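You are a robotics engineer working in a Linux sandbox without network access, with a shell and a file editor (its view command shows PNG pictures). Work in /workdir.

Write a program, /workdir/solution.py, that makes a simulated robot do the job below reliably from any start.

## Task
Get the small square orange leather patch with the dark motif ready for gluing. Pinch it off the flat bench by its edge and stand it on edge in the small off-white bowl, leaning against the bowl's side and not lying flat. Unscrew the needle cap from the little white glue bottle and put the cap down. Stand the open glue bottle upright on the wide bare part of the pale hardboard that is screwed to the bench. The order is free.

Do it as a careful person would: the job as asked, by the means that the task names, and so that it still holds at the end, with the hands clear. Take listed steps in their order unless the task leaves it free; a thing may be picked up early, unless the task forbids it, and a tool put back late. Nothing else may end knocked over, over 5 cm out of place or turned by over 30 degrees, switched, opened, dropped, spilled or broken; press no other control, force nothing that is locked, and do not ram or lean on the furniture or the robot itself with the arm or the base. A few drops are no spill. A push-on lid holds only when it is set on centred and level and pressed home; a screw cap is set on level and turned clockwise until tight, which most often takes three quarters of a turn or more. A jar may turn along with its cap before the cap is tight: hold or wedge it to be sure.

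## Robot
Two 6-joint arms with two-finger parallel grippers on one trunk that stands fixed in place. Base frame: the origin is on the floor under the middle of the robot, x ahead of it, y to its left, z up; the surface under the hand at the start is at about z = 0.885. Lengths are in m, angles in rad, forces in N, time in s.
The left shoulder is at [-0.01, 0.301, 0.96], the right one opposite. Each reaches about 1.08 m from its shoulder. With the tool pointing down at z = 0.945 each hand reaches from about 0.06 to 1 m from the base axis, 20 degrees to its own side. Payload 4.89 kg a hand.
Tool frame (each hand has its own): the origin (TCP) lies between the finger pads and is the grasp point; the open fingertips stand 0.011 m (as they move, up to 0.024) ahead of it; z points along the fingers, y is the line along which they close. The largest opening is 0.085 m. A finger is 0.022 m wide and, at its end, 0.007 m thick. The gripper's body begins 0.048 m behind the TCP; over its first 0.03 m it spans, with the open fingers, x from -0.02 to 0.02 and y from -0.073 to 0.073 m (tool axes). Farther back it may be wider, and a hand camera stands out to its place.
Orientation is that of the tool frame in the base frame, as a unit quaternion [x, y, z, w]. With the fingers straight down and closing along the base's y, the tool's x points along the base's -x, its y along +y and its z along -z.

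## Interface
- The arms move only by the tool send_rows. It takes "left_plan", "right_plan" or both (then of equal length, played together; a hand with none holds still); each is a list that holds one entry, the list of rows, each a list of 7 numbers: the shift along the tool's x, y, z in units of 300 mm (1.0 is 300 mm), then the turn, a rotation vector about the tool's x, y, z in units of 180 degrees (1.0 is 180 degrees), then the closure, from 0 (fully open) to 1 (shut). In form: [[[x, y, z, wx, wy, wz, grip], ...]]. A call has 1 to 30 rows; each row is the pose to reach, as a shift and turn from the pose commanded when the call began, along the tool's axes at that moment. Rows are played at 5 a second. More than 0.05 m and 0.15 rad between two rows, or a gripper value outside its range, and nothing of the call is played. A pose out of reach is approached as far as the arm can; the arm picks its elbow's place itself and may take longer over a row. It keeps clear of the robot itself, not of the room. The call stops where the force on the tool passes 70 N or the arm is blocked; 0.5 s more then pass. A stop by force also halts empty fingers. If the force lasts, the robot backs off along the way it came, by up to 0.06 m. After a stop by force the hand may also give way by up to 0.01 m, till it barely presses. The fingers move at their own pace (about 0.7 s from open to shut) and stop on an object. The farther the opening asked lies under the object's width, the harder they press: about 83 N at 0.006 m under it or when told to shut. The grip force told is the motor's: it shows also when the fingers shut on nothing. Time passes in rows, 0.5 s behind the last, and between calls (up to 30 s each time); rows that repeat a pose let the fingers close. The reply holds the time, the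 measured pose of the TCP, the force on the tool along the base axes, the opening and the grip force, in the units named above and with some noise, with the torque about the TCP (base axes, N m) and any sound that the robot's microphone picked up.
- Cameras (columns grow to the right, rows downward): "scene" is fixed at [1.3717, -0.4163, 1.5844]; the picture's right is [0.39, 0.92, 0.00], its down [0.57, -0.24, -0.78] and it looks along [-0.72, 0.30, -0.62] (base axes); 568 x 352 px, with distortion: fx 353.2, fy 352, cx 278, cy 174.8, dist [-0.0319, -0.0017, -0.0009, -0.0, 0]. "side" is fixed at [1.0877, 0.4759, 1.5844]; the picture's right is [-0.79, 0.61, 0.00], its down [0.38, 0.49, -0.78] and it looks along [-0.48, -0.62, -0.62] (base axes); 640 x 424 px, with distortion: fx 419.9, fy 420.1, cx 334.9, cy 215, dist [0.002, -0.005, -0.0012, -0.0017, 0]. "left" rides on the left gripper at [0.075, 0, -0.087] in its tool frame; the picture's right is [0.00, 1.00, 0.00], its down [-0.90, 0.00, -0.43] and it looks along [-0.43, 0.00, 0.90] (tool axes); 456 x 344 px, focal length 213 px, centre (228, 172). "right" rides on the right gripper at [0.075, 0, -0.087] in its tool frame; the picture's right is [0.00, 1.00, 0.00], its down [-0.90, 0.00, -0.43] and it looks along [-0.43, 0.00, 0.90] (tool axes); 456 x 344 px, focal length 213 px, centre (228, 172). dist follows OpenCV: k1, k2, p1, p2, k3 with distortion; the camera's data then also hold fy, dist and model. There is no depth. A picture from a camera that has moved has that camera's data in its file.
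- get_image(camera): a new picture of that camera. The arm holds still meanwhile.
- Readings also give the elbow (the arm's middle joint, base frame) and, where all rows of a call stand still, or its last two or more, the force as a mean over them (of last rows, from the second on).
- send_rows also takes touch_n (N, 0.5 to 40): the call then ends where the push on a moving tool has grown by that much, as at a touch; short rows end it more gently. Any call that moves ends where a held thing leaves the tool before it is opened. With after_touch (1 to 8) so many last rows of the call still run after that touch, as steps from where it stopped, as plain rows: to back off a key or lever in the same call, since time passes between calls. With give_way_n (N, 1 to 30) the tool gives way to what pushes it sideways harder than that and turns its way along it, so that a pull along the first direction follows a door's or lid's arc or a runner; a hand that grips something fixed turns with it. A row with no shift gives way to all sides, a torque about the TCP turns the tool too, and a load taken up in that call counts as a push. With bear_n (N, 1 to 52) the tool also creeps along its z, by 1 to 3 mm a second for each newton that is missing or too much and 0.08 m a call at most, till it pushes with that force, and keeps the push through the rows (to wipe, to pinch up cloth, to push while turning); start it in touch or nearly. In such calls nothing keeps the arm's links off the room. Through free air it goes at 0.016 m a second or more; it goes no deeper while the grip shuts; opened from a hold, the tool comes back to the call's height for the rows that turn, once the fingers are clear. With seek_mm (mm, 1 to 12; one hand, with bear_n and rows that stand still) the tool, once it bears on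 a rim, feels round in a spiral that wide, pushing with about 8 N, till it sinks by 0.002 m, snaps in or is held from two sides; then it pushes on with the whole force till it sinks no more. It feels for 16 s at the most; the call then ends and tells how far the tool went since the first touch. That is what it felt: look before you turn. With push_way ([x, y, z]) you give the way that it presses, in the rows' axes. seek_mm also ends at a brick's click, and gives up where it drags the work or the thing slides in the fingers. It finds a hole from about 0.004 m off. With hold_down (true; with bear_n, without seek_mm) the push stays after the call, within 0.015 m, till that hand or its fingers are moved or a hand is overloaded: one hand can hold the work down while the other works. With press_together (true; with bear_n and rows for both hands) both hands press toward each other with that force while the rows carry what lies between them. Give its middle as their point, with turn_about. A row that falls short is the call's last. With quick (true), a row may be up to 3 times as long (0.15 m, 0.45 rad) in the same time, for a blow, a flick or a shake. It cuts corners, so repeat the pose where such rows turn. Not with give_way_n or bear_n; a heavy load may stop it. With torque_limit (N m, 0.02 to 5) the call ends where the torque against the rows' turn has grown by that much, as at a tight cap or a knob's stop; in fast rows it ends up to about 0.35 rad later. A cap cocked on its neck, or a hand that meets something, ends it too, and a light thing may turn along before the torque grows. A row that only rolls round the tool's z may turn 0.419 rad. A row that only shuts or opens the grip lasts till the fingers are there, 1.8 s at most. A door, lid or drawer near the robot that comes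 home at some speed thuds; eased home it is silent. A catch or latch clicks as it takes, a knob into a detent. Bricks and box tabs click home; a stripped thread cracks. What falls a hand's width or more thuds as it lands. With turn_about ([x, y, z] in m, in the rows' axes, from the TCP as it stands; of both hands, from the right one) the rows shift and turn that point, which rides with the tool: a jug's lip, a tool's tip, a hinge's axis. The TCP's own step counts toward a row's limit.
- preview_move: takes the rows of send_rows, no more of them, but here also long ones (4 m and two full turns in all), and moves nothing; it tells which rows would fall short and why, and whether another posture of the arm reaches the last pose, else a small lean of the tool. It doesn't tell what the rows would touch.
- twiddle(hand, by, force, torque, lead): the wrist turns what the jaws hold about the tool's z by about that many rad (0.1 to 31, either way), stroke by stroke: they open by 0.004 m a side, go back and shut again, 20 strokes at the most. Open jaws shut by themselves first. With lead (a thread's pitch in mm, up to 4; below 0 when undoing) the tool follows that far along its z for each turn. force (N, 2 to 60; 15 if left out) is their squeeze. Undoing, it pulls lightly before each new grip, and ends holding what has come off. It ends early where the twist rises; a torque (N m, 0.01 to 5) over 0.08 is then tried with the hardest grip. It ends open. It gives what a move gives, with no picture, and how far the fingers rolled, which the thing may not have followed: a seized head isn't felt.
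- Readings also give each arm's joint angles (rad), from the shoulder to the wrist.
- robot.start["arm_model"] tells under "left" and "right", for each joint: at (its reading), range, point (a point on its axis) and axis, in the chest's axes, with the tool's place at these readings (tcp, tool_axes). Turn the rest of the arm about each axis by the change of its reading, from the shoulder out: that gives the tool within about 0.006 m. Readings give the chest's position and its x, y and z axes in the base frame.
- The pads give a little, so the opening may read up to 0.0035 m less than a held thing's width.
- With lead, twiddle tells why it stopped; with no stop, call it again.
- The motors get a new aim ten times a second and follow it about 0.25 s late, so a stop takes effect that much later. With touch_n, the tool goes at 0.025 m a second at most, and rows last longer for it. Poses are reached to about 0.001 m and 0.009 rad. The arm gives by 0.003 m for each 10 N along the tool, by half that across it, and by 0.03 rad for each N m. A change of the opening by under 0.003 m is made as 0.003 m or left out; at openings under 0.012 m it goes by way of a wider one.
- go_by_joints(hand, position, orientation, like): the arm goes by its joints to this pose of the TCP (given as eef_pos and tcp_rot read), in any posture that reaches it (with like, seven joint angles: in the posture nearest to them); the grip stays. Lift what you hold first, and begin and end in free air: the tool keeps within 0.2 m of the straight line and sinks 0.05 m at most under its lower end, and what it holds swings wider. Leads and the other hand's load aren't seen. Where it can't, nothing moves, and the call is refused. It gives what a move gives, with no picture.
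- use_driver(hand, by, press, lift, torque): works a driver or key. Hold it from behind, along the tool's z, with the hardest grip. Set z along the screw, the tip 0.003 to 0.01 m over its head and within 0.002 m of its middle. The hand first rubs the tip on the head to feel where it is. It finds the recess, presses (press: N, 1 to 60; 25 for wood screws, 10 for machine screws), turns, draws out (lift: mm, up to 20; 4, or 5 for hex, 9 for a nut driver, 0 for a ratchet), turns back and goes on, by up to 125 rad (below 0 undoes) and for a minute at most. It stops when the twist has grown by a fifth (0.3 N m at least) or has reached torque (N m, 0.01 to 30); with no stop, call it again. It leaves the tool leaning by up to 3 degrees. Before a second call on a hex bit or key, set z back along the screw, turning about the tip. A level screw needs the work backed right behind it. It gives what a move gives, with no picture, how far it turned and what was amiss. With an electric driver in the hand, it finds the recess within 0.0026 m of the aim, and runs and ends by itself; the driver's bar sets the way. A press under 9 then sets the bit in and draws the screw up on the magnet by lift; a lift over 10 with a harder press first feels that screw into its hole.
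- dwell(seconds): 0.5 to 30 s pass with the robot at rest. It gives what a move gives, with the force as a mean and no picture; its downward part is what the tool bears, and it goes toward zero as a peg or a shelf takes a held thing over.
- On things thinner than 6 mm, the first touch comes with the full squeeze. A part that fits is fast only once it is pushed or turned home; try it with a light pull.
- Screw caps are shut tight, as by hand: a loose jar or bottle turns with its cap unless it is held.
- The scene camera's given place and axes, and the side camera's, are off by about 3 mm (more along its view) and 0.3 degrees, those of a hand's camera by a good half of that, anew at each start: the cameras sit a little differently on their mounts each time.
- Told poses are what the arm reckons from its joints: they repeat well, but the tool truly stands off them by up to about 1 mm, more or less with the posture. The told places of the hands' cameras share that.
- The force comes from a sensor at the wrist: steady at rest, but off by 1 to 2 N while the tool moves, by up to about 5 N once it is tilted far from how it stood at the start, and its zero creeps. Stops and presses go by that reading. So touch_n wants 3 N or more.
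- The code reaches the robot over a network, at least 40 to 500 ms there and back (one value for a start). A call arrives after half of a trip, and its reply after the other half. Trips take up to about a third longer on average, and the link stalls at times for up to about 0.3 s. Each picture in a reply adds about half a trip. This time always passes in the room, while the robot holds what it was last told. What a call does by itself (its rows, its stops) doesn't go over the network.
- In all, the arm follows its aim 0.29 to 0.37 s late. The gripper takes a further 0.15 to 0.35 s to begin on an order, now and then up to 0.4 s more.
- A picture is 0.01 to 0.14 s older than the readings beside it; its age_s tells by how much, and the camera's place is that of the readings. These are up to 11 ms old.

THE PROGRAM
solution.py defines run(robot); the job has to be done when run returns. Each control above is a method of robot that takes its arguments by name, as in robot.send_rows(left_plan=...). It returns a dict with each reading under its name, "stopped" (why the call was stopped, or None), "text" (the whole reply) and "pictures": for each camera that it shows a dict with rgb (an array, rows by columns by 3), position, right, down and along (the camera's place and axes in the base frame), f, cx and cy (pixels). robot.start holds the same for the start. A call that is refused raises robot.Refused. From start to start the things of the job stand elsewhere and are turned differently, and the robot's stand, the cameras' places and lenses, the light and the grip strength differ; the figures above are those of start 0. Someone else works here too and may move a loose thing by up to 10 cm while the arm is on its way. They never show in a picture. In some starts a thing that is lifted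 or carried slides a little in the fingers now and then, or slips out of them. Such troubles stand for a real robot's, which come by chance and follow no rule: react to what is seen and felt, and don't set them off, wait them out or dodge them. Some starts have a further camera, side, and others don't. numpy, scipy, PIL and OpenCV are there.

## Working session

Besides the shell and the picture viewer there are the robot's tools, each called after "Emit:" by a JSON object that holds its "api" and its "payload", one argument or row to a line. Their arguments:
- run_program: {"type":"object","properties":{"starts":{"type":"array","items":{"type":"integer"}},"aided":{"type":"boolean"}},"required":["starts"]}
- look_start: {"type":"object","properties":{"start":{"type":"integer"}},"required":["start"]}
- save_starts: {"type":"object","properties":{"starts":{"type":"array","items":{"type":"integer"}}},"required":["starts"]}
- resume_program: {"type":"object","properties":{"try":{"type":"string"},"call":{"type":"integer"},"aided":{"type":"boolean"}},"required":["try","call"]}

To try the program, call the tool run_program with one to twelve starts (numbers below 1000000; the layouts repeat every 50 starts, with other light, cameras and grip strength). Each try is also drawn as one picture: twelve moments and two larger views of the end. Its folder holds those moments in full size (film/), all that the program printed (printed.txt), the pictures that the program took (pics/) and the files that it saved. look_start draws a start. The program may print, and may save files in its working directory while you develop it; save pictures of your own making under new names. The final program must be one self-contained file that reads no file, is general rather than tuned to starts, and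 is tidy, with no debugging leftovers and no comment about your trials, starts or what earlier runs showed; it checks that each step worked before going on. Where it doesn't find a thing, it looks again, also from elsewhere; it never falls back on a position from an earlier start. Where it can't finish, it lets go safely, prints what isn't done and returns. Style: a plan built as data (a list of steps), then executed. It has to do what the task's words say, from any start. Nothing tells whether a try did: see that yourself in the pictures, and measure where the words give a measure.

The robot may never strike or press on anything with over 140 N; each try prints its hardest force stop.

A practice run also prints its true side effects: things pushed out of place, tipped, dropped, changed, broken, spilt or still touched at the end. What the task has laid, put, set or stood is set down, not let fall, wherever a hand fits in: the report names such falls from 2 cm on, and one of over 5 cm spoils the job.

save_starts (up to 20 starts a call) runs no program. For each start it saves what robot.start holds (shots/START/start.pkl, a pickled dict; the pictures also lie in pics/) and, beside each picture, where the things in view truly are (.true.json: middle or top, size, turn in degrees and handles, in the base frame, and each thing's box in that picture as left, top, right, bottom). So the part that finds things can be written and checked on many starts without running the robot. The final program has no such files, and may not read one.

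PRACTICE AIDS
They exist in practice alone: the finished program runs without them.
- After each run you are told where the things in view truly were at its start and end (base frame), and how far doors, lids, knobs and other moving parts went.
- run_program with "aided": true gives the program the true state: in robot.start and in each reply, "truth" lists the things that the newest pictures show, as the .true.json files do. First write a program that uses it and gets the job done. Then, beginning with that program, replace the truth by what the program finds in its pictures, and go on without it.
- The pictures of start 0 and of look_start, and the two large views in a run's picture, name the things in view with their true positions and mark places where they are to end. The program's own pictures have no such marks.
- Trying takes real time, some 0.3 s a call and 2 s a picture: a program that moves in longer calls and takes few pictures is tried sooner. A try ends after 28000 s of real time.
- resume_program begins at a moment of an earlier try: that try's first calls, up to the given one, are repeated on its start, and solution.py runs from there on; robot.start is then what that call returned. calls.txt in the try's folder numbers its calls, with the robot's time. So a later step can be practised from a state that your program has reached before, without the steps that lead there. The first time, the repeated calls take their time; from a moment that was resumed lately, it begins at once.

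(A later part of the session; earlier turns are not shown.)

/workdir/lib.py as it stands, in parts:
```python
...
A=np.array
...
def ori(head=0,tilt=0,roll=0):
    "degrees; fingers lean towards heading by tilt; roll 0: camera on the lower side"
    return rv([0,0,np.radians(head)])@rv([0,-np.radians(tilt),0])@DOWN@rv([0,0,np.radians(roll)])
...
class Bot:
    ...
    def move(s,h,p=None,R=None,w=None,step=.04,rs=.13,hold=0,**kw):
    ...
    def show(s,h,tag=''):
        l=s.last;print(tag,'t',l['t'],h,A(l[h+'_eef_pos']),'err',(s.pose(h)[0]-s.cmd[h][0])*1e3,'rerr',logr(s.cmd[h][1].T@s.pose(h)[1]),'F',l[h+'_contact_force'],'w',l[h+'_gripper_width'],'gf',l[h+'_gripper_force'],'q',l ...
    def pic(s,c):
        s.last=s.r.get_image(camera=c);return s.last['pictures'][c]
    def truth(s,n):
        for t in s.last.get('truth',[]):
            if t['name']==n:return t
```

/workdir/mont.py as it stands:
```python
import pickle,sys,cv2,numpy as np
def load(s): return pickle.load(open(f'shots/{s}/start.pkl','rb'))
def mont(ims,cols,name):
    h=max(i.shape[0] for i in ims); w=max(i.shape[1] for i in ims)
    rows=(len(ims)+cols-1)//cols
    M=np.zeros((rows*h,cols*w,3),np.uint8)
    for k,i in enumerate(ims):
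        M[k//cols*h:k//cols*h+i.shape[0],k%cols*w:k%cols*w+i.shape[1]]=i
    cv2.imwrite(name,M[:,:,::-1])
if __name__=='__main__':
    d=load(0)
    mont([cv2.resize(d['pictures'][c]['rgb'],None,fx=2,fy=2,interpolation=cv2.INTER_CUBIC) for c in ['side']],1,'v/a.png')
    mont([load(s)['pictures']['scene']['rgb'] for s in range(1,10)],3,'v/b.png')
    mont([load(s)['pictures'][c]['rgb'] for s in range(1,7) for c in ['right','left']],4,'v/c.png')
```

```bash
cd /workdir; ls runs/003_start0 runs/003_start0/pics | head -70; cut -c1-700 runs/003_start0/printed.txt | sed -n '1p;3,60p'; head -5 runs/003_start0/calls.txt | cut -c1-300; grep -o "{'name': 'needle cap[^}]*}" runs/003_start0/printed.txt | head -1
```

```text
runs/003_start0:
calls.txt
film
film.png
pics
printed.txt
solution.py

runs/003_start0/pics:
000_left.json
000_left.png
000_right.json
000_right.png
000_scene.json
000_scene.png
000_side.json
000_side.png
002_right.json
002_right.png
004_right.json
004_right.png
008_right.json
008_right.png
010_right.json
010_right.png
012_right.json
012_right.png
015_right.json
015_right.png
017_right.json
017_right.png
019_right.json
019_right.png
021_right.json
021_right.png
025_left.json
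025_left.png
027_left.json
027_left.png
030_left.json
030_left.png
031_side.json
031_side.png
032_scene.json
032_scene.png
dict_keys(['stopped', 'text', 't', 'left_eef_pos', 'left_tcp_rot', 'left_contact_force', 'left_moment', 'left_gripper_width', 'left_gripper_force', 'left_joint angles', 'left_elbow', 'right_eef_pos', 'right_tcp_rot', 'right_contact_force', 'right_moment', 'right_gripper_width', 'right_gripper_force', 'right_joint angles', 'right_elbow', 'chest position', 'chest axes', 'truth', 'pictures', 'arm_model'])
t: 2.3
left_eef_pos: [0.38, 0.0781, 1.2292]
left_tcp_rot: [0.001, 1.0, 0.0, -0.001]
left_contact_force: [0.4, 0.0, 0.0]
left_moment: [-0.01, 0.06, -0.01]
left_gripper_width: 0.0853
left_gripper_force: 0.1
left_joint angles: [0.527, -0.079, 0.0, 1.424, 1.344, 1.569, 0.525]
left_elbow: [0.0281, 0.431, 1.384]
right_eef_pos: [0.3807, -0.4017, 1.0198]
right_tcp_rot: [0.0, 1.0, -0.001, 0.001]
right_contact_force: [-0.1, -0.3, 0.1]
right_moment: [0.06, -0.01, 0.01]
right_gripper_width: 0.0853
right_gripper_force: 0.0
right_joint angles: [-0.372, -0.471, 0.0, 2.241, 1.772, 1.571, -0.372]
right_elbow: [-0.1171, -0.3429, 1.339]
right joints allow a turn about the tool's z of: [3.316, -2.618]
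chest position: [-0.0, 0.0002, 0.9599]
chest axes: [[1.0, -0.0001, 0.0], [0.0001, 1.0, 0.0], [0.0, 0.0, 1.0]] dict_keys(['stopped', 'text', 't', 'left_eef_pos', 'left_tcp_rot', 'left_contact_force', 'left_moment', 'left_gripper_width', 'left_gripper_force', 'left_joint angles', 'left_elbow', 'right_eef_pos', 'right_tcp_rot', 'right_contact_force', 'right_moment', 'right_gripper_width', 'right_gripper_force', 'right_joint angles', 'right_elbow', "right joints allow a turn about the tool's z of", 'chest position', 'chest axes', 'truth', 'pictures']) dict_keys([])
0.06 t 8.4 right [ 0.5479 -0.2055  0.9367] err [-0.1  0.5  0.7] rerr [0. 0. 0.] F [-0.1, 0.0, 0.1] w 0.0601 gf 0.1 q [0.161, 0.185, 0.0, 1.918, 2.103, 1.571, 0.161]
0.045 t 9.6 right [ 0.5479 -0.2055  0.9367] err [-0.1  0.5  0.7] rerr [0. 0. 0.] F [-0.3, 0.0, -0.1] w 0.0454 gf 0.0 q [0.161, 0.185, 0.0, 1.918, 2.103, 1.571, 0.161]
0.03 t 11.2 right [ 0.5479 -0.2055  0.9367] err [-0.1  0.5  0.7] rerr [0. 0. 0.] F [-0.2, 0.1, 0.0] w 0.0302 gf 0.0 q [0.161, 0.185, 0.0, 1.918, 2.103, 1.571, 0.161]
0.015 t 12.8 right [ 0.5479 -0.2055  0.9367] err [-0.1  0.5  0.7] rerr [0. 0. 0.] F [-0.2, 0.0, 0.0] w 0.0151 gf 0.0 q [0.161, 0.185, 0.0, 1.918, 2.103, 1.571, 0.161]
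0 t 14.3 right [ 0.5479 -0.2055  0.9367] err [-0.1  0.5  0.7] rerr [0. 0. 0.] F [-0.1, 0.0, 0.1] w 0.0 gf 61.7 q [0.161, 0.185, 0.0, 1.918, 2.103, 1.571, 0.161]
0.085 t 16.1 right [ 0.5479 -0.2055  0.9367] err [-0.1  0.5  0.7] rerr [0. 0. 0.] F [-0.1, 0.1, -0.1] w 0.085 gf 0.0 q [0.161, 0.185, 0.0, 1.918, 2.103, 1.571, 0.161]
 t 21.2 left [0.8173 0.1366 1.0928] err [ 0.0532 -0.1532  1.0233] rerr [-0.0042 -0.0007  0.0005] F [0.4, 0.0, 0.9] w 0.0853 gf 0.0 q [0.175, 0.464, 0.0, 1.491, 2.738, 1.511, -0.063]
 t 22.8 left [0.9066 0.113  1.0004] err [0.5615 0.0385 0.5472] rerr [-0.0042 -0.0007  0.0005] F [0.8, 0.1, 0.3] w 0.0853 gf 0.0 q [0.185, 0.759, 0.0, 1.253, 2.798, 1.52, -0.054]
 t 24.0 left [0.9407 0.1035 0.9647] err [ 0.5109 -0.3109  0.2025] rerr [-0.0023 -0.0009 -0.0003] F [0.4, -0.4, 1.2] w 0.0853 gf 0.0 q [0.188, 0.88, 0.0, 1.127, 2.793, 1.522, -0.052]
{'stopped': None, 'text': 'left hand would fall short: row 4 (row 4: joint 3 at its end (1 is at the shoulder); short by 0.001 m and 0.157 rad; no clear posture reaches the last pose from here; it does with the tool turned by [-0.14, -0.506, 0.0] rad about the base axes)', 'left hand would fall short': 'row 4 (row 4: joint 3 at its end (1 is at the shoulder); short by 0.001 m and 0.157 rad; no clear posture reaches the last pose from here; it does with the tool turned by [-0.14, -0.506, 0.0] rad about the base axes)', 'truth': [{'name': 'square leather patch', 'centre': [0.518, -0.206, 0.886], 'size': [0.061, 0.063, 0.002], 'yaw': -45.0, 'tilt': 0, 'foot_top_z': [0.885, 0.887]}, {'name': 'dy
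1 2.3 s send_rows
2 2.4 s get_image
3 3.5 s send_rows
4 3.6 s get_image
5 5.7 s send_rows
{'name': 'needle cap', 'centre': [0.988, 0.092, 0.967], 'size': [0.022, 0.018, 0.039], 'yaw': -90.0, 'tilt': 0, 'foot_top_z': [0.948, 0.987]}
```

View /workdir/runs/003_start0/film.png

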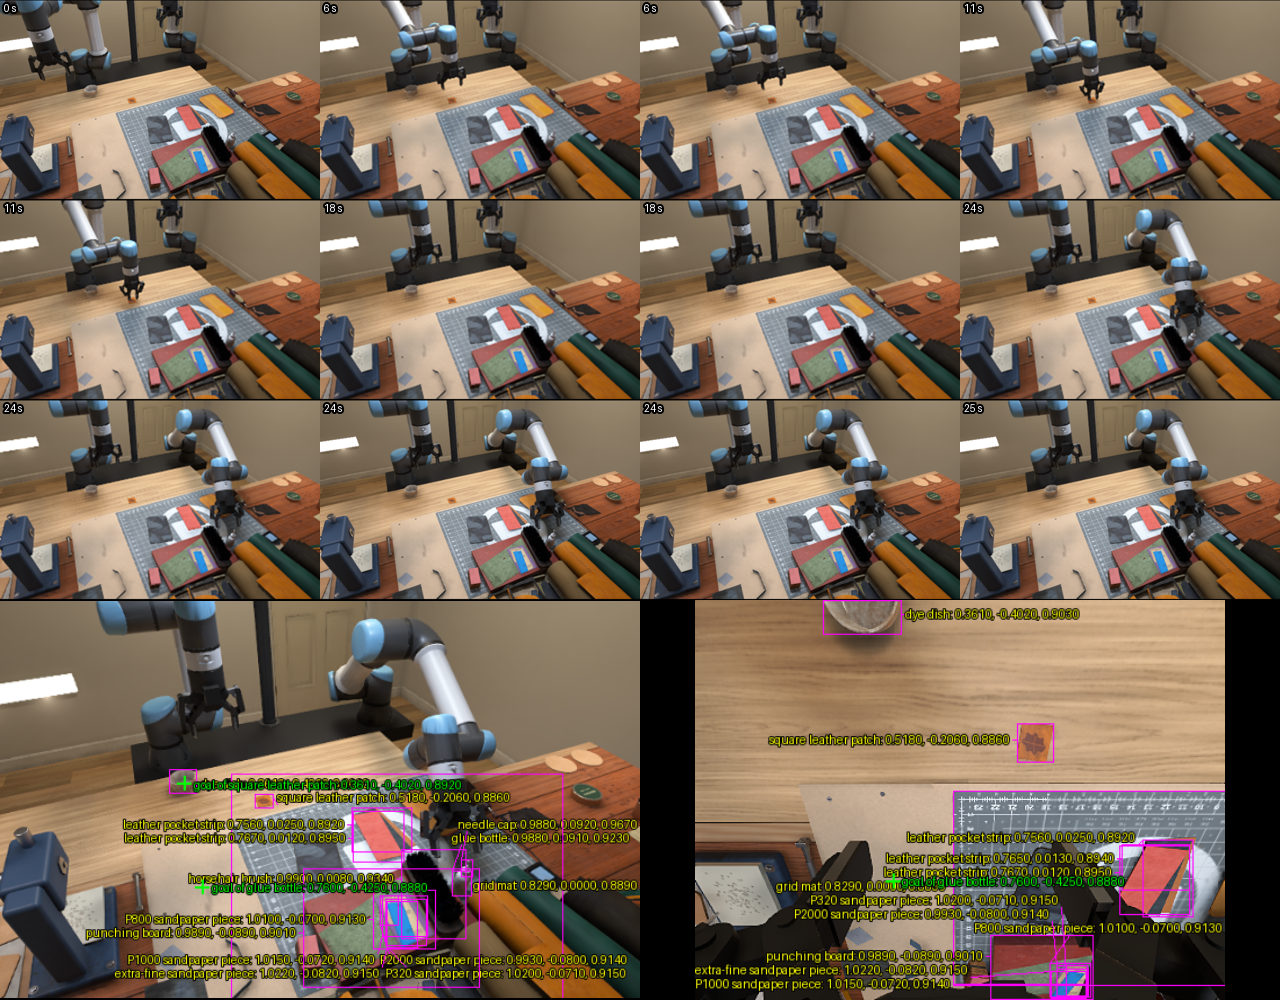

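```bash
cd /workdir; cat > m.py <<'E'
import sys,cv2,glob,numpy as np
# m.py out cols scale files...  (file@x0,y0,x1,y1 crops)
out,cols,sc=sys.argv[1],int(sys.argv[2]),float(sys.argv[3])
ims=[]
for a in sys.argv[4:]:
    f,_,c=a.partition('@')
    for g in sorted(glob.glob(f)):
        i=cv2.imread(g)
        if c: x0,y0,x1,y1=map(int,c.split(','));i=i[y0:y1,x0:x1]
        i=cv2.resize(i,None,fx=sc,fy=sc,interpolation=cv2.INTER_CUBIC if sc>1 else cv2.INTER_AREA)
        p=g.split('/');cv2.putText(i,(p[1].split('start')[-1]+' ' if len(p)>2 else '')+p[-1][:-4],(2,12),0,.42,(0,255,255),1);ims.append(i)
h=max(i.shape[0] for i in ims); w=max(i.shape[1] for i in ims)
M=np.zeros(((len(ims)+cols-1)//cols*h,cols*w,3),np.uint8)
for k,i in enumerate(ims): M[k//cols*h:k//cols*h+i.shape[0],k%cols*w:k%cols*w+i.shape[1]]=i
cv2.imwrite('v/'+out+'.png',M)
E
R=runs/003_start0/pics; python3 m.py a 2 1.6 $R/004_right.png $R/010_right.png $R/027_left.png $R/030_left.png
```

```text
(no output)
```

View /workdir/v/a.png

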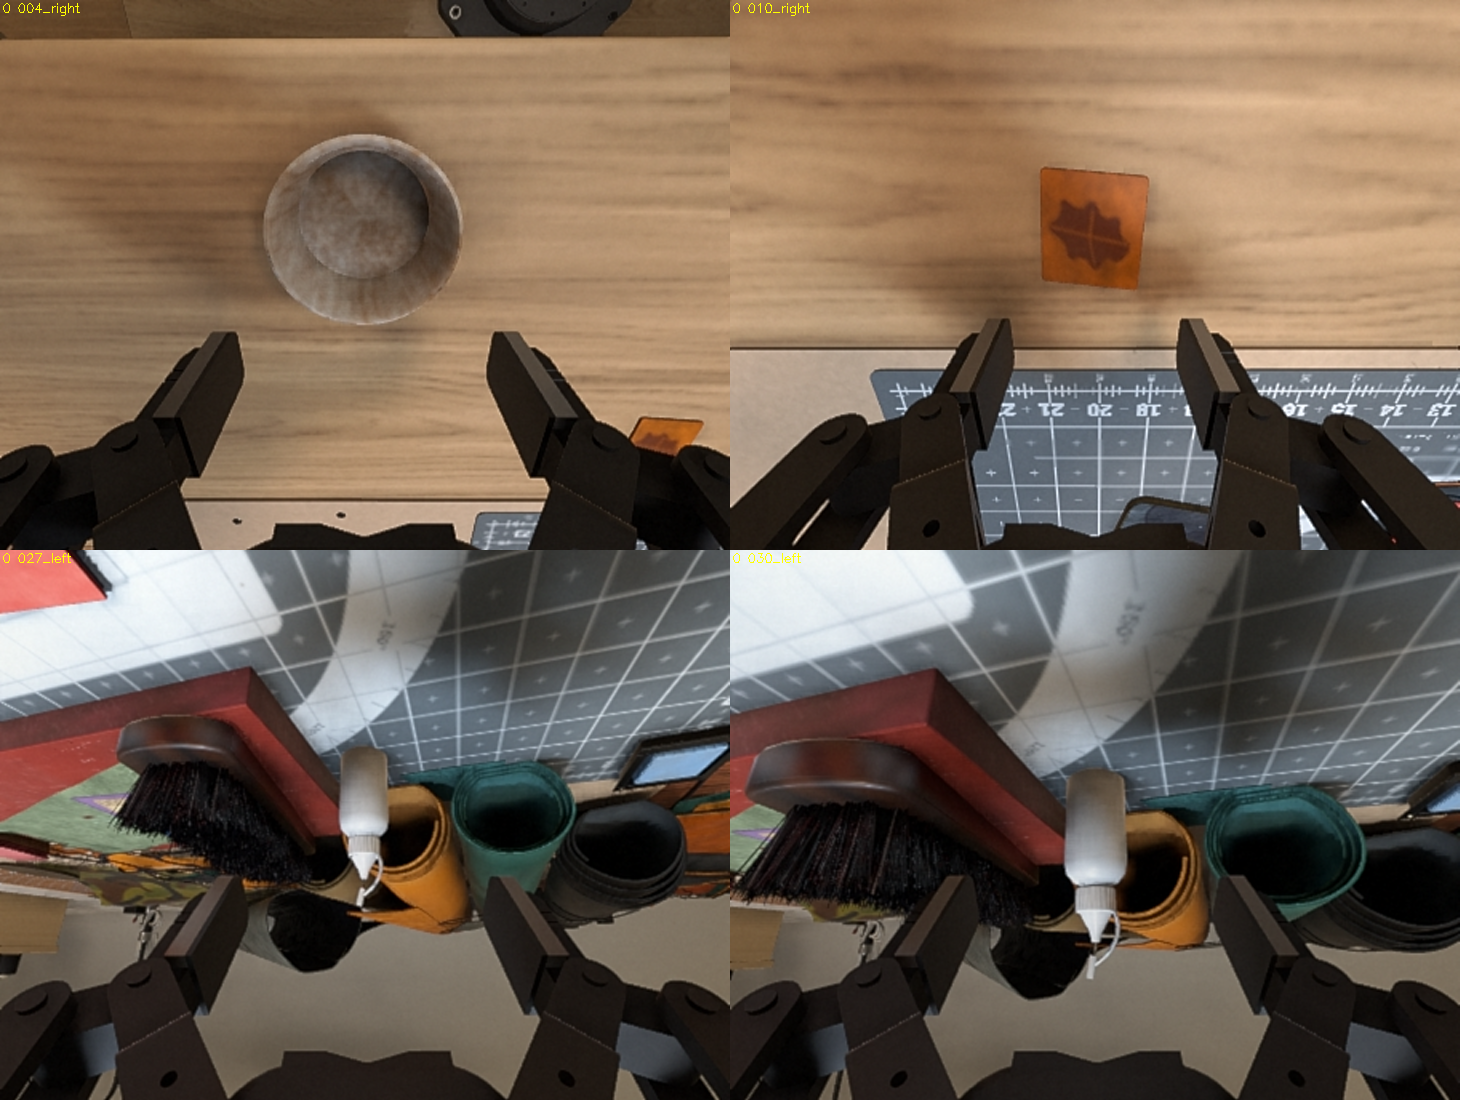

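```bash
cd /workdir; cat > meas.py <<'E'
import json,cv2,numpy as np
from lib import *
def cam(f):
    c=json.load(open(f+'.json'));c={k:(A(v) if isinstance(v,list) else v) for k,v in c.items()};c['rgb']=cv2.imread(f+'.png')[:,:,::-1].copy();return c
def proj(c,P):
    d=A(P)-c['position'];z=d@c['along'];x=d@c['right']/z;y=d@c['down']/z
    if 'dist' in c:
        k1,k2,p1,p2,k3=c['dist'];r=x*x+y*y;g=1+k1*r+k2*r*r+k3*r**3
        x,y=x*g+2*p1*x*y+p2*(r+2*x*x),y*g+p1*(r+2*y*y)+2*p2*x*y
    return np.stack([c['f']*x+c['cx'],c.get('fy',c['f'])*y+c['cy']],-1)
def ortho(c,o,u,v,nu,nv,res):
    U,V=np.meshgrid((np.arange(nu)-nu/2)*res,(np.arange(nv)-nv/2)*res)
    m=proj(c,A(o)+U[...,None]*A(u)+V[...,None]*A(v)).astype(np.float32)
    return cv2.remap(c['rgb'],m[...,0]-.5,m[...,1]-.5,cv2.INTER_CUBIC)
def ticks(i,res):
    i=i.copy();h,w=i.shape[:2]
    for k in range(-20,21):
        d=k*.005/res;L=14 if k%2==0 else 7
        cv2.line(i,(int(w/2+d),0),(int(w/2+d),L),(255,255,0) if k else (255,0,0));cv2.line(i,(0,int(h/2+d)),(L,int(h/2+d)),(255,255,0) if k else (255,0,0))
    return i
if __name__=='__main__':
    from mont import mont
    R='runs/003_start0/pics/'
    c=cam(R+'030_left');d=A([.988,.091,0])-c['position'];d[2]=0;d/=np.linalg.norm(d)
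    a=ortho(c,[.988,.091,.94],[d[1],-d[0],0],[0,0,-1],500,600,.0002)
    b=ortho(cam(R+'010_right'),[.518,-.206,.887],[0,1,0],[1,0,0],500,600,.0002)
    e=ortho(cam(R+'004_right'),[.361,-.402,.92],[0,1,0],[1,0,0],500,600,.0002)
    f=ortho(cam(R+'004_right'),[.361,-.402,.891],[0,1,0],[1,0,0],500,600,.0002)
    mont([ticks(i,.0002) for i in (a,b,e,f)],4,'v/a.png')
E
python3 meas.py
```

```text
(no output)
```

View /workdir/v/a.png

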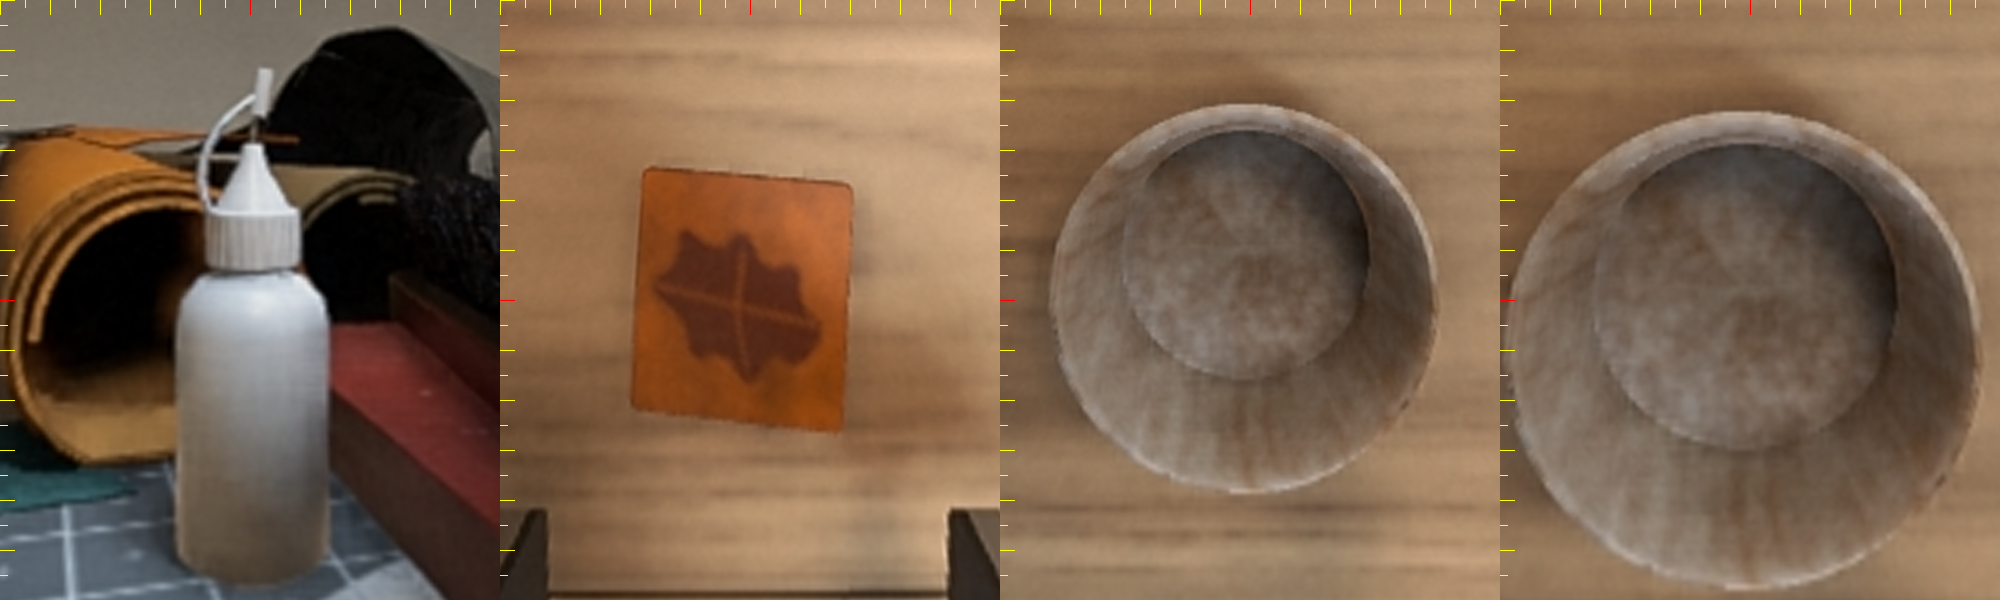

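```bash
cd /workdir; cat > e2.py <<'E'
def run(robot):
    b=Bot(robot)
    P=A([.518,-.206,.886])
    # right hand looked at by the left
    b.move('right',[.5,-.2,1.1],ori())
    R=ori(-90,65);b.move('left',[.5,.15,1.19],R);b.show('left');b.show('right');b.pic('left')
    b.move('right',R=ori(roll=90),w=.018);b.pic('left');b.show('right')
    b.move('right',R=ori(roll=-90),w=.03);b.pic('left');b.show('right')
    b.move('left',[.45,.3,1.2],ori())
    R=ori(-3);c=P+[0.001,-.0015,0]+R[:,0]*.022
    b.move('right',c+[0,0,.06],R,w=.052);b.pic('right')
    b.move('right',c+[0,0,.03],R);b.show('right')
    b.move('right',c+[0,0,.012],R,step=.001,touch_n=4);b.show('right','touch');b.pic('right')
    b.move('right',b.cmd['right'][0]+[0,0,.0012],hold=2);b.show('right','up')
    b.move('right',w=.040);b.show('right','closed');b.pic('right')
    b.move('right',b.cmd['right'][0]+[0,0,.03],step=.01);b.show('right','lift');b.pic('right');print(b.truth('square leather patch'))
E
cat lib.py e2.py > solution.py
```

```text
(no output)
```

Emit:
{"api": "run_program", "payload": {
  "starts": [0],
  "aided": true
}}

```text
start 0: the program crashed; ended at 10 s after 5 calls; force stops 0; side effects: none; picture: runs/004_start0/film.png
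truly, at the start (base frame, m): square leather patch middle [0.518, -0.206, 0.886], turned -45.0 degrees; dye dish middle [0.361, -0.402, 0.903], turned 79.0 degrees; glue bottle middle [0.988, 0.091, 0.923], turned -90.0 degrees; bare hardboard top [0.76, -0.425, 0.888], turned -90.0 degrees; lever punch ram middle [0.76, -0.675, 1.066], slid to -0.0 (shut 0.0, open 0.036); lever punch lever middle [0.788, -0.729, 1.221], turned to -0.0 degrees (shut 0.0, open 90.0); rosette tooling stamp middle [0.725, -0.556, 0.893], turned -90.0 degrees; luggage tag blank middle [0.705, -0.815, 0.887], turned -80.0 degrees; sandpaper piece middle [0.905, -0.512, 0.888], its own corners [[0.877, -0.504, 0.888], [0.899, -0.543, 0.888], [0.933, -0.518, 0.888], [0.911, -0.482, 0.888]], 100% lying open
truly, at the end (base frame, m): square leather patch middle [0.518, -0.206, 0.886], turned -45.0 degrees; dye dish middle [0.361, -0.402, 0.903], turned 79.0 degrees; glue bottle middle [0.988, 0.091, 0.923], turned -90.0 degrees; bare hardboard top [0.76, -0.425, 0.888], turned -90.0 degrees; camouflage wallet blank middle [0.778, -0.154, 0.892], turned -104.0 degrees; rounded leather panel middle [0.73, 0.213, 0.891], turned -89.0 degrees; rounded leather panel middle [0.736, 0.206, 0.893], turned -86.0 degrees; rounded leather panel middle [0.745, 0.192, 0.896], turned -85.0 degrees; rounded leather panel middle [0.747, 0.197, 0.894], turned -83.0 degrees; rotary tool switch middle [0.691, 0.351, 0.918], slid to 0.0 (shut 0.0, open 0.007); leather pocket strip middle [0.765, 0.013, 0.894], turned -98.0 degrees; leather pocket strip middle [0.767, 0.012, 0.895], turned -98.0 degrees; leather pocket strip middle [0.756, 0.025, 0.892], turned -90.0 degrees; leather pocket strip middle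 [0.753, 0.034, 0.89], turned -86.0 degrees; rotary tool middle [0.726, 0.347, 0.9], turned -6.0 degrees; grid mat middle [0.829, 0.0, 0.889], turned -90.0 degrees
truly, parts that move: lever punch ram slides from 0 (shut) to 36 (open) mm: -0 at the start, -0 to -0 on the way, -0 at the end; lever punch lever turns from 0 (shut) to 90 (open) degrees: -0 at the start, -0 to -0 on the way, -0 at the end; rotary tool switch slides from 0 (shut) to 7 (open) mm: 0 at the start, 0 to 0 on the way, 0 at the end
 t 6.2 left [0.5003 0.1499 1.1909] err [ 0.3 -0.1  0.9] rerr [-0.0023 -0.0039 -0.0036] F [0.6, -1.5, -1.2] w 0.0853 gf 0.0 q [-0.194, -0.14, 0.0, 1.84, 1.309, 0.471, -2.002]
 t 6.2 right [ 0.4997 -0.2003  1.0999] err [-0.3 -0.3 -0.1] rerr [0. 0. 0.] F [0.0, -0.5, 0.5] w 0.0853 gf 0.1 q [0.187, -0.04, 0.0, 1.719, 1.681, 1.571, 0.188]
Traceback (most recent call last):
  File "solution.py", line 71, in run
    b.move('right',R=ori(roll=90),w=.018);b.pic('left');b.show('right')
                                                        ~~~~~~^^^^^^^^^
  File "solution.py", line 59, in show
    l=s.last;print(tag,'t',l['t'],h,A(l[h+'_eef_pos']),'err',(s.pose(h)[0]-s.cmd[h][0])*1e3,'rerr',logr(s.cmd[h][1].T@s.pose(h)[1]),'F',l[h+'_contact_force'],'w',l[h+'_gripper_width'],'gf',l[h+'_gripper_force'],'q',l[h+'_joint angles'])
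                           ~^^^^^
KeyError: 't'
```

```bash
cd /workdir; sed -i "s/s.last=s.r.get_image(camera=c);return/s.last={**s.last,**s.r.get_image(camera=c)};return/" lib.py; cat lib.py e2.py > solution.py
```

```text
(no output)
```

Emit:
{"api": "run_program", "payload": {
  "starts": [0],
  "aided": true
}}

```text
start 0: the program ran to its end; ended at 32 s after 19 calls; force stops 0; side effects: none; picture: runs/005_start0/film.png
truly, at the start (base frame, m): square leather patch middle [0.518, -0.206, 0.886], turned -45.0 degrees; dye dish middle [0.361, -0.402, 0.903], turned 79.0 degrees; glue bottle middle [0.988, 0.091, 0.923], turned -90.0 degrees; bare hardboard top [0.76, -0.425, 0.888], turned -90.0 degrees; lever punch ram middle [0.76, -0.675, 1.066], slid to -0.0 (shut 0.0, open 0.036); lever punch lever middle [0.788, -0.729, 1.221], turned to -0.0 degrees (shut 0.0, open 90.0); rosette tooling stamp middle [0.725, -0.556, 0.893], turned -90.0 degrees; luggage tag blank middle [0.705, -0.815, 0.887], turned -80.0 degrees; sandpaper piece middle [0.905, -0.512, 0.888], its own corners [[0.877, -0.504, 0.888], [0.899, -0.543, 0.888], [0.933, -0.518, 0.888], [0.911, -0.482, 0.888]], 100% lying open
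truly, at the end (base frame, m): square leather patch middle [0.518, -0.207, 0.886], turned -45.0 degrees; dye dish middle [0.361, -0.402, 0.903], turned 79.0 degrees; glue bottle middle [0.988, 0.091, 0.923], turned -90.0 degrees; bare hardboard top [0.76, -0.425, 0.888], turned -90.0 degrees; camouflage wallet blank middle [0.778, -0.154, 0.892], turned -104.0 degrees; leather pocket strip middle [0.765, 0.013, 0.894], turned -98.0 degrees; leather pocket strip middle [0.767, 0.012, 0.895], turned -98.0 degrees; leather pocket strip middle [0.756, 0.025, 0.892], turned -90.0 degrees; leather pocket strip middle [0.753, 0.034, 0.89], turned -86.0 degrees; rotary tool switch middle [0.691, 0.351, 0.918], slid to 0.0 (shut 0.0, open 0.007); grid mat middle [0.829, 0.0, 0.889], turned -90.0 degrees; rotary tool middle [0.726, 0.347, 0.9], turned -6.0 degrees; rosette tooling stamp middle [0.725, -0.556, 0.893], turned -90.0 degrees; rounded leather panel middle [0.73, 0.213, 0.891], turned -89.0 degrees; rounded leather panel middle [0.736, 0.206, 0.893], turned -86.0 degrees; rounded leather panel middle [0.745, 0.192, 0.896], turned -85.0 degrees
truly, parts that move: lever punch ram slides from 0 (shut) to 36 (open) mm: -0 at the start, -0 to -0 on the way, -0 at the end; lever punch lever turns from 0 (shut) to 90 (open) degrees: -0 at the start, -0 to -0 on the way, -0 at the end; rotary tool switch slides from 0 (shut) to 7 (open) mm: 0 at the start, 0 to 0 on the way, 0 at the end
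 t 6.2 left [0.5003 0.1499 1.1909] err [ 0.3 -0.1  0.9] rerr [-0.0023 -0.0039 -0.0036] F [0.6, -1.5, -1.2] w 0.0853 gf 0.0 q [-0.194, -0.14, 0.0, 1.84, 1.309, 0.471, -2.002]
 t 6.2 right [ 0.4997 -0.2003  1.0999] err [-0.3 -0.3 -0.1] rerr [0. 0. 0.] F [0.0, -0.5, 0.5] w 0.0853 gf 0.1 q [0.187, -0.04, 0.0, 1.719, 1.681, 1.571, 0.188]
 t 9.6 right [ 0.4999 -0.2001  1.0997] err [-0.1 -0.1 -0.3] rerr [ 0.0028  0.     -0.0028] F [-0.5, 0.0, 0.1] w 0.0184 gf 0.1 q [0.187, -0.038, 0.0, 1.717, 1.677, 1.571, 1.758]
 t 16.1 right [ 0.4999 -0.1999  1.0997] err [-0.1  0.1 -0.3] rerr [-0.0014 -0.0014 -0.    ] F [0.1, -0.1, -0.4] w 0.0302 gf 0.1 q [0.187, -0.038, 0.0, 1.719, 1.679, 1.569, -1.384]
 t 24.2 right [ 0.4967 -0.2062  0.9159] err [-0.3302  0.1486 -0.1   ] rerr [ 0.002  -0.0001 -0.0004] F [-0.1, 0.3, 0.0] w 0.0526 gf 0.0 q [0.176, 0.108, 0.0, 2.072, 2.18, 1.573, 0.229]
  stop: right stopped in row 15 (right hand): the force on the tool changed by as much as was asked; the commanded pose now lies on the row's line, as far along as the tool got [ 0.4969 -0.2061  0.9058] aim [ 0.497  -0.2063  0.898 ] ["right joints allow a turn about the tool's z of: [2.793, -3.142]", "stopped in row 15 (right hand): the force on the tool changed by as much as was asked; the commanded pose now lies on the row's line, as far along as the tool got"]
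touch t 27.8 right [ 0.4969 -0.2061  0.9058] err [0. 0. 0.] rerr [0. 0. 0.] F [-0.5, -0.4, 0.6] w 0.0526 gf 0.1 q [0.176, 0.126, 0.0, 2.086, 2.21, 1.569, 0.229]
up t 29.2 right [ 0.4969 -0.2062  0.9065] err [ 0.  -0.1 -0.5] rerr [0. 0. 0.] F [-0.2, 0.0, 0.0] w 0.0526 gf 0.0 q [0.175, 0.124, 0.0, 2.084, 2.208, 1.569, 0.229]
closed t 30.5 right [ 0.4969 -0.2062  0.9081] err [ 0.  -0.1  1.1] rerr [ 0.002  -0.0001 -0.    ] F [-1.0, -0.4, 3.3] w 0.0407 gf 0.9 q [0.176, 0.122, 0.0, 2.082, 2.203, 1.571, 0.229]
lift t 32.1 right [ 0.4967 -0.2062  0.9368] err [-0.2 -0.1 -0.2] rerr [0. 0. 0.] F [-0.2, 0.0, 0.0] w 0.0403 gf 0.0 q [0.175, 0.079, 0.0, 2.044, 2.122, 1.569, 0.227]
{'name': 'square leather patch', 'centre': [0.518, -0.207, 0.886], 'size': [0.061, 0.063, 0.002], 'yaw': -45.0, 'tilt': 0, 'foot_top_z': [0.885, 0.887]}
```

```bash
cd /workdir; R=runs/005_start0/pics; ls $R | grep png | tr '\n' ' '; python3 m.py a 4 1.1 "$R/00[1-9]_*.png" "$R/0[1-9]?_*.png"
```

```text
000_left.png 000_right.png 000_scene.png 000_side.png 004_left.png 006_left.png 010_left.png 014_right.png 018_right.png 021_right.png 023_right.png 
```

View /workdir/v/a.png

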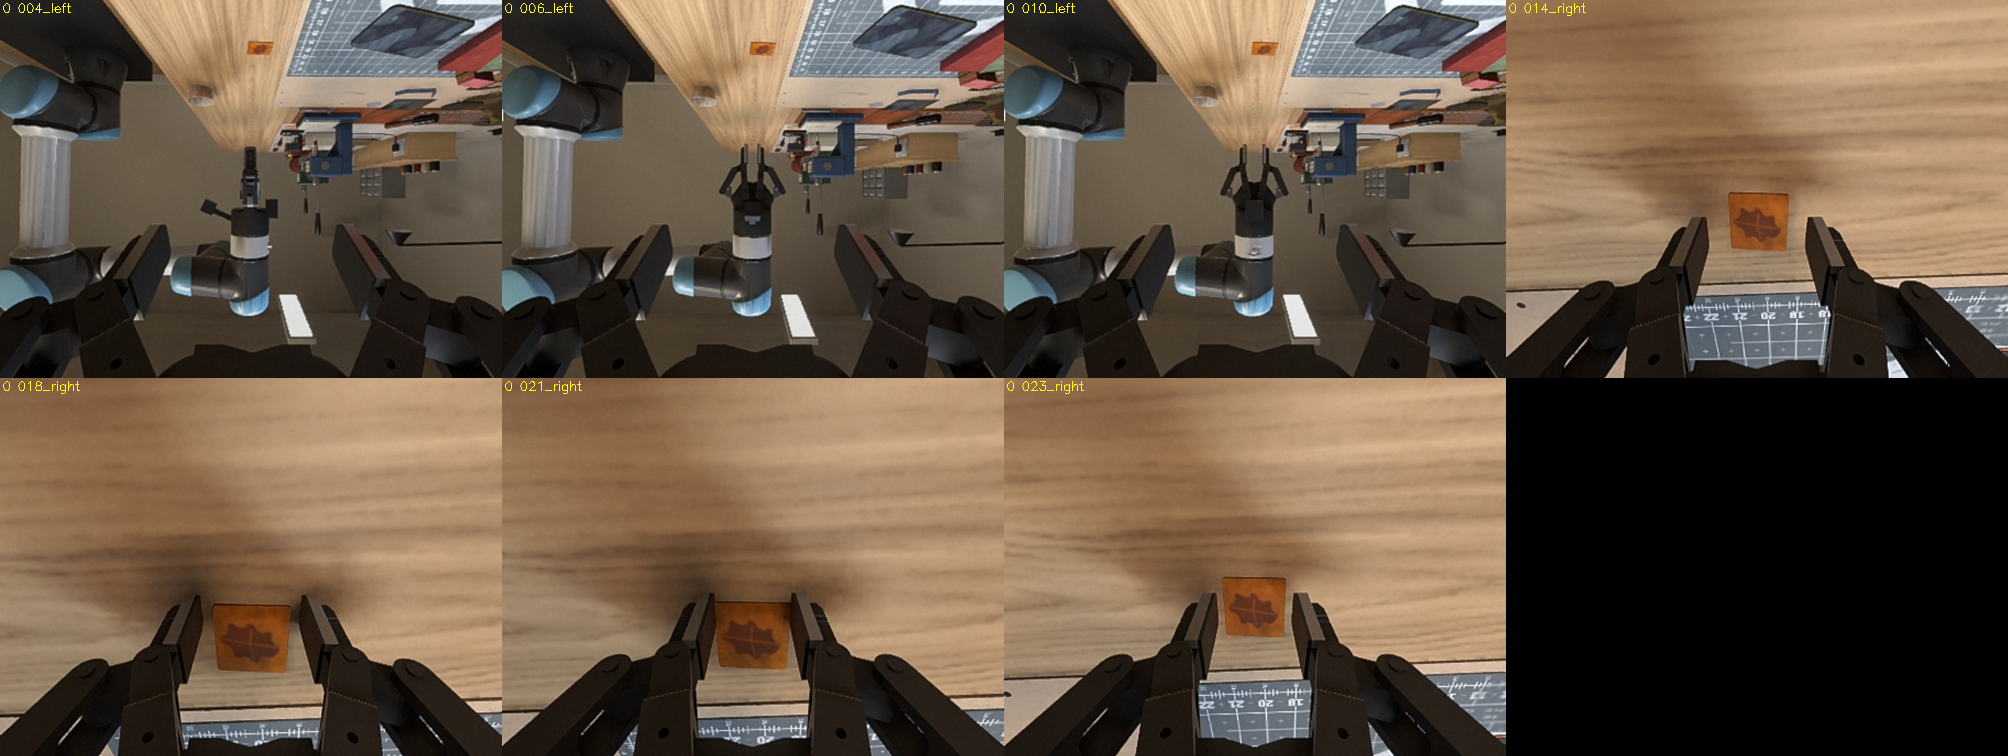

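```bash
cd /workdir; cat > t.py <<'E'
from meas import *
from mont import mont
R='runs/005_start0/pics/'
ims=[]
for n in('004','006','010'):
    i=ortho(cam(R+n+'_left'),[.5,-.2,1.2],[1,0,0],[0,0,-1],600,700,.0004)
    i=(255*(i/255.)**.55).astype(np.uint8)
    for k in range(-5,6): cv2.line(i,(300+k*50,0),(300+k*50,700),(255,255,0) if k else (255,0,0),1) if abs(k)!=1 else 0
    for k in range(-1,12): cv2.line(i,(0,600-k*50),(600,600-k*50),(0,255,255) if k else (255,0,0),1)
    ims.append(i)
mont(ims,3,'v/a.png')
E
python3 t.py
```

```text
(no output)
```

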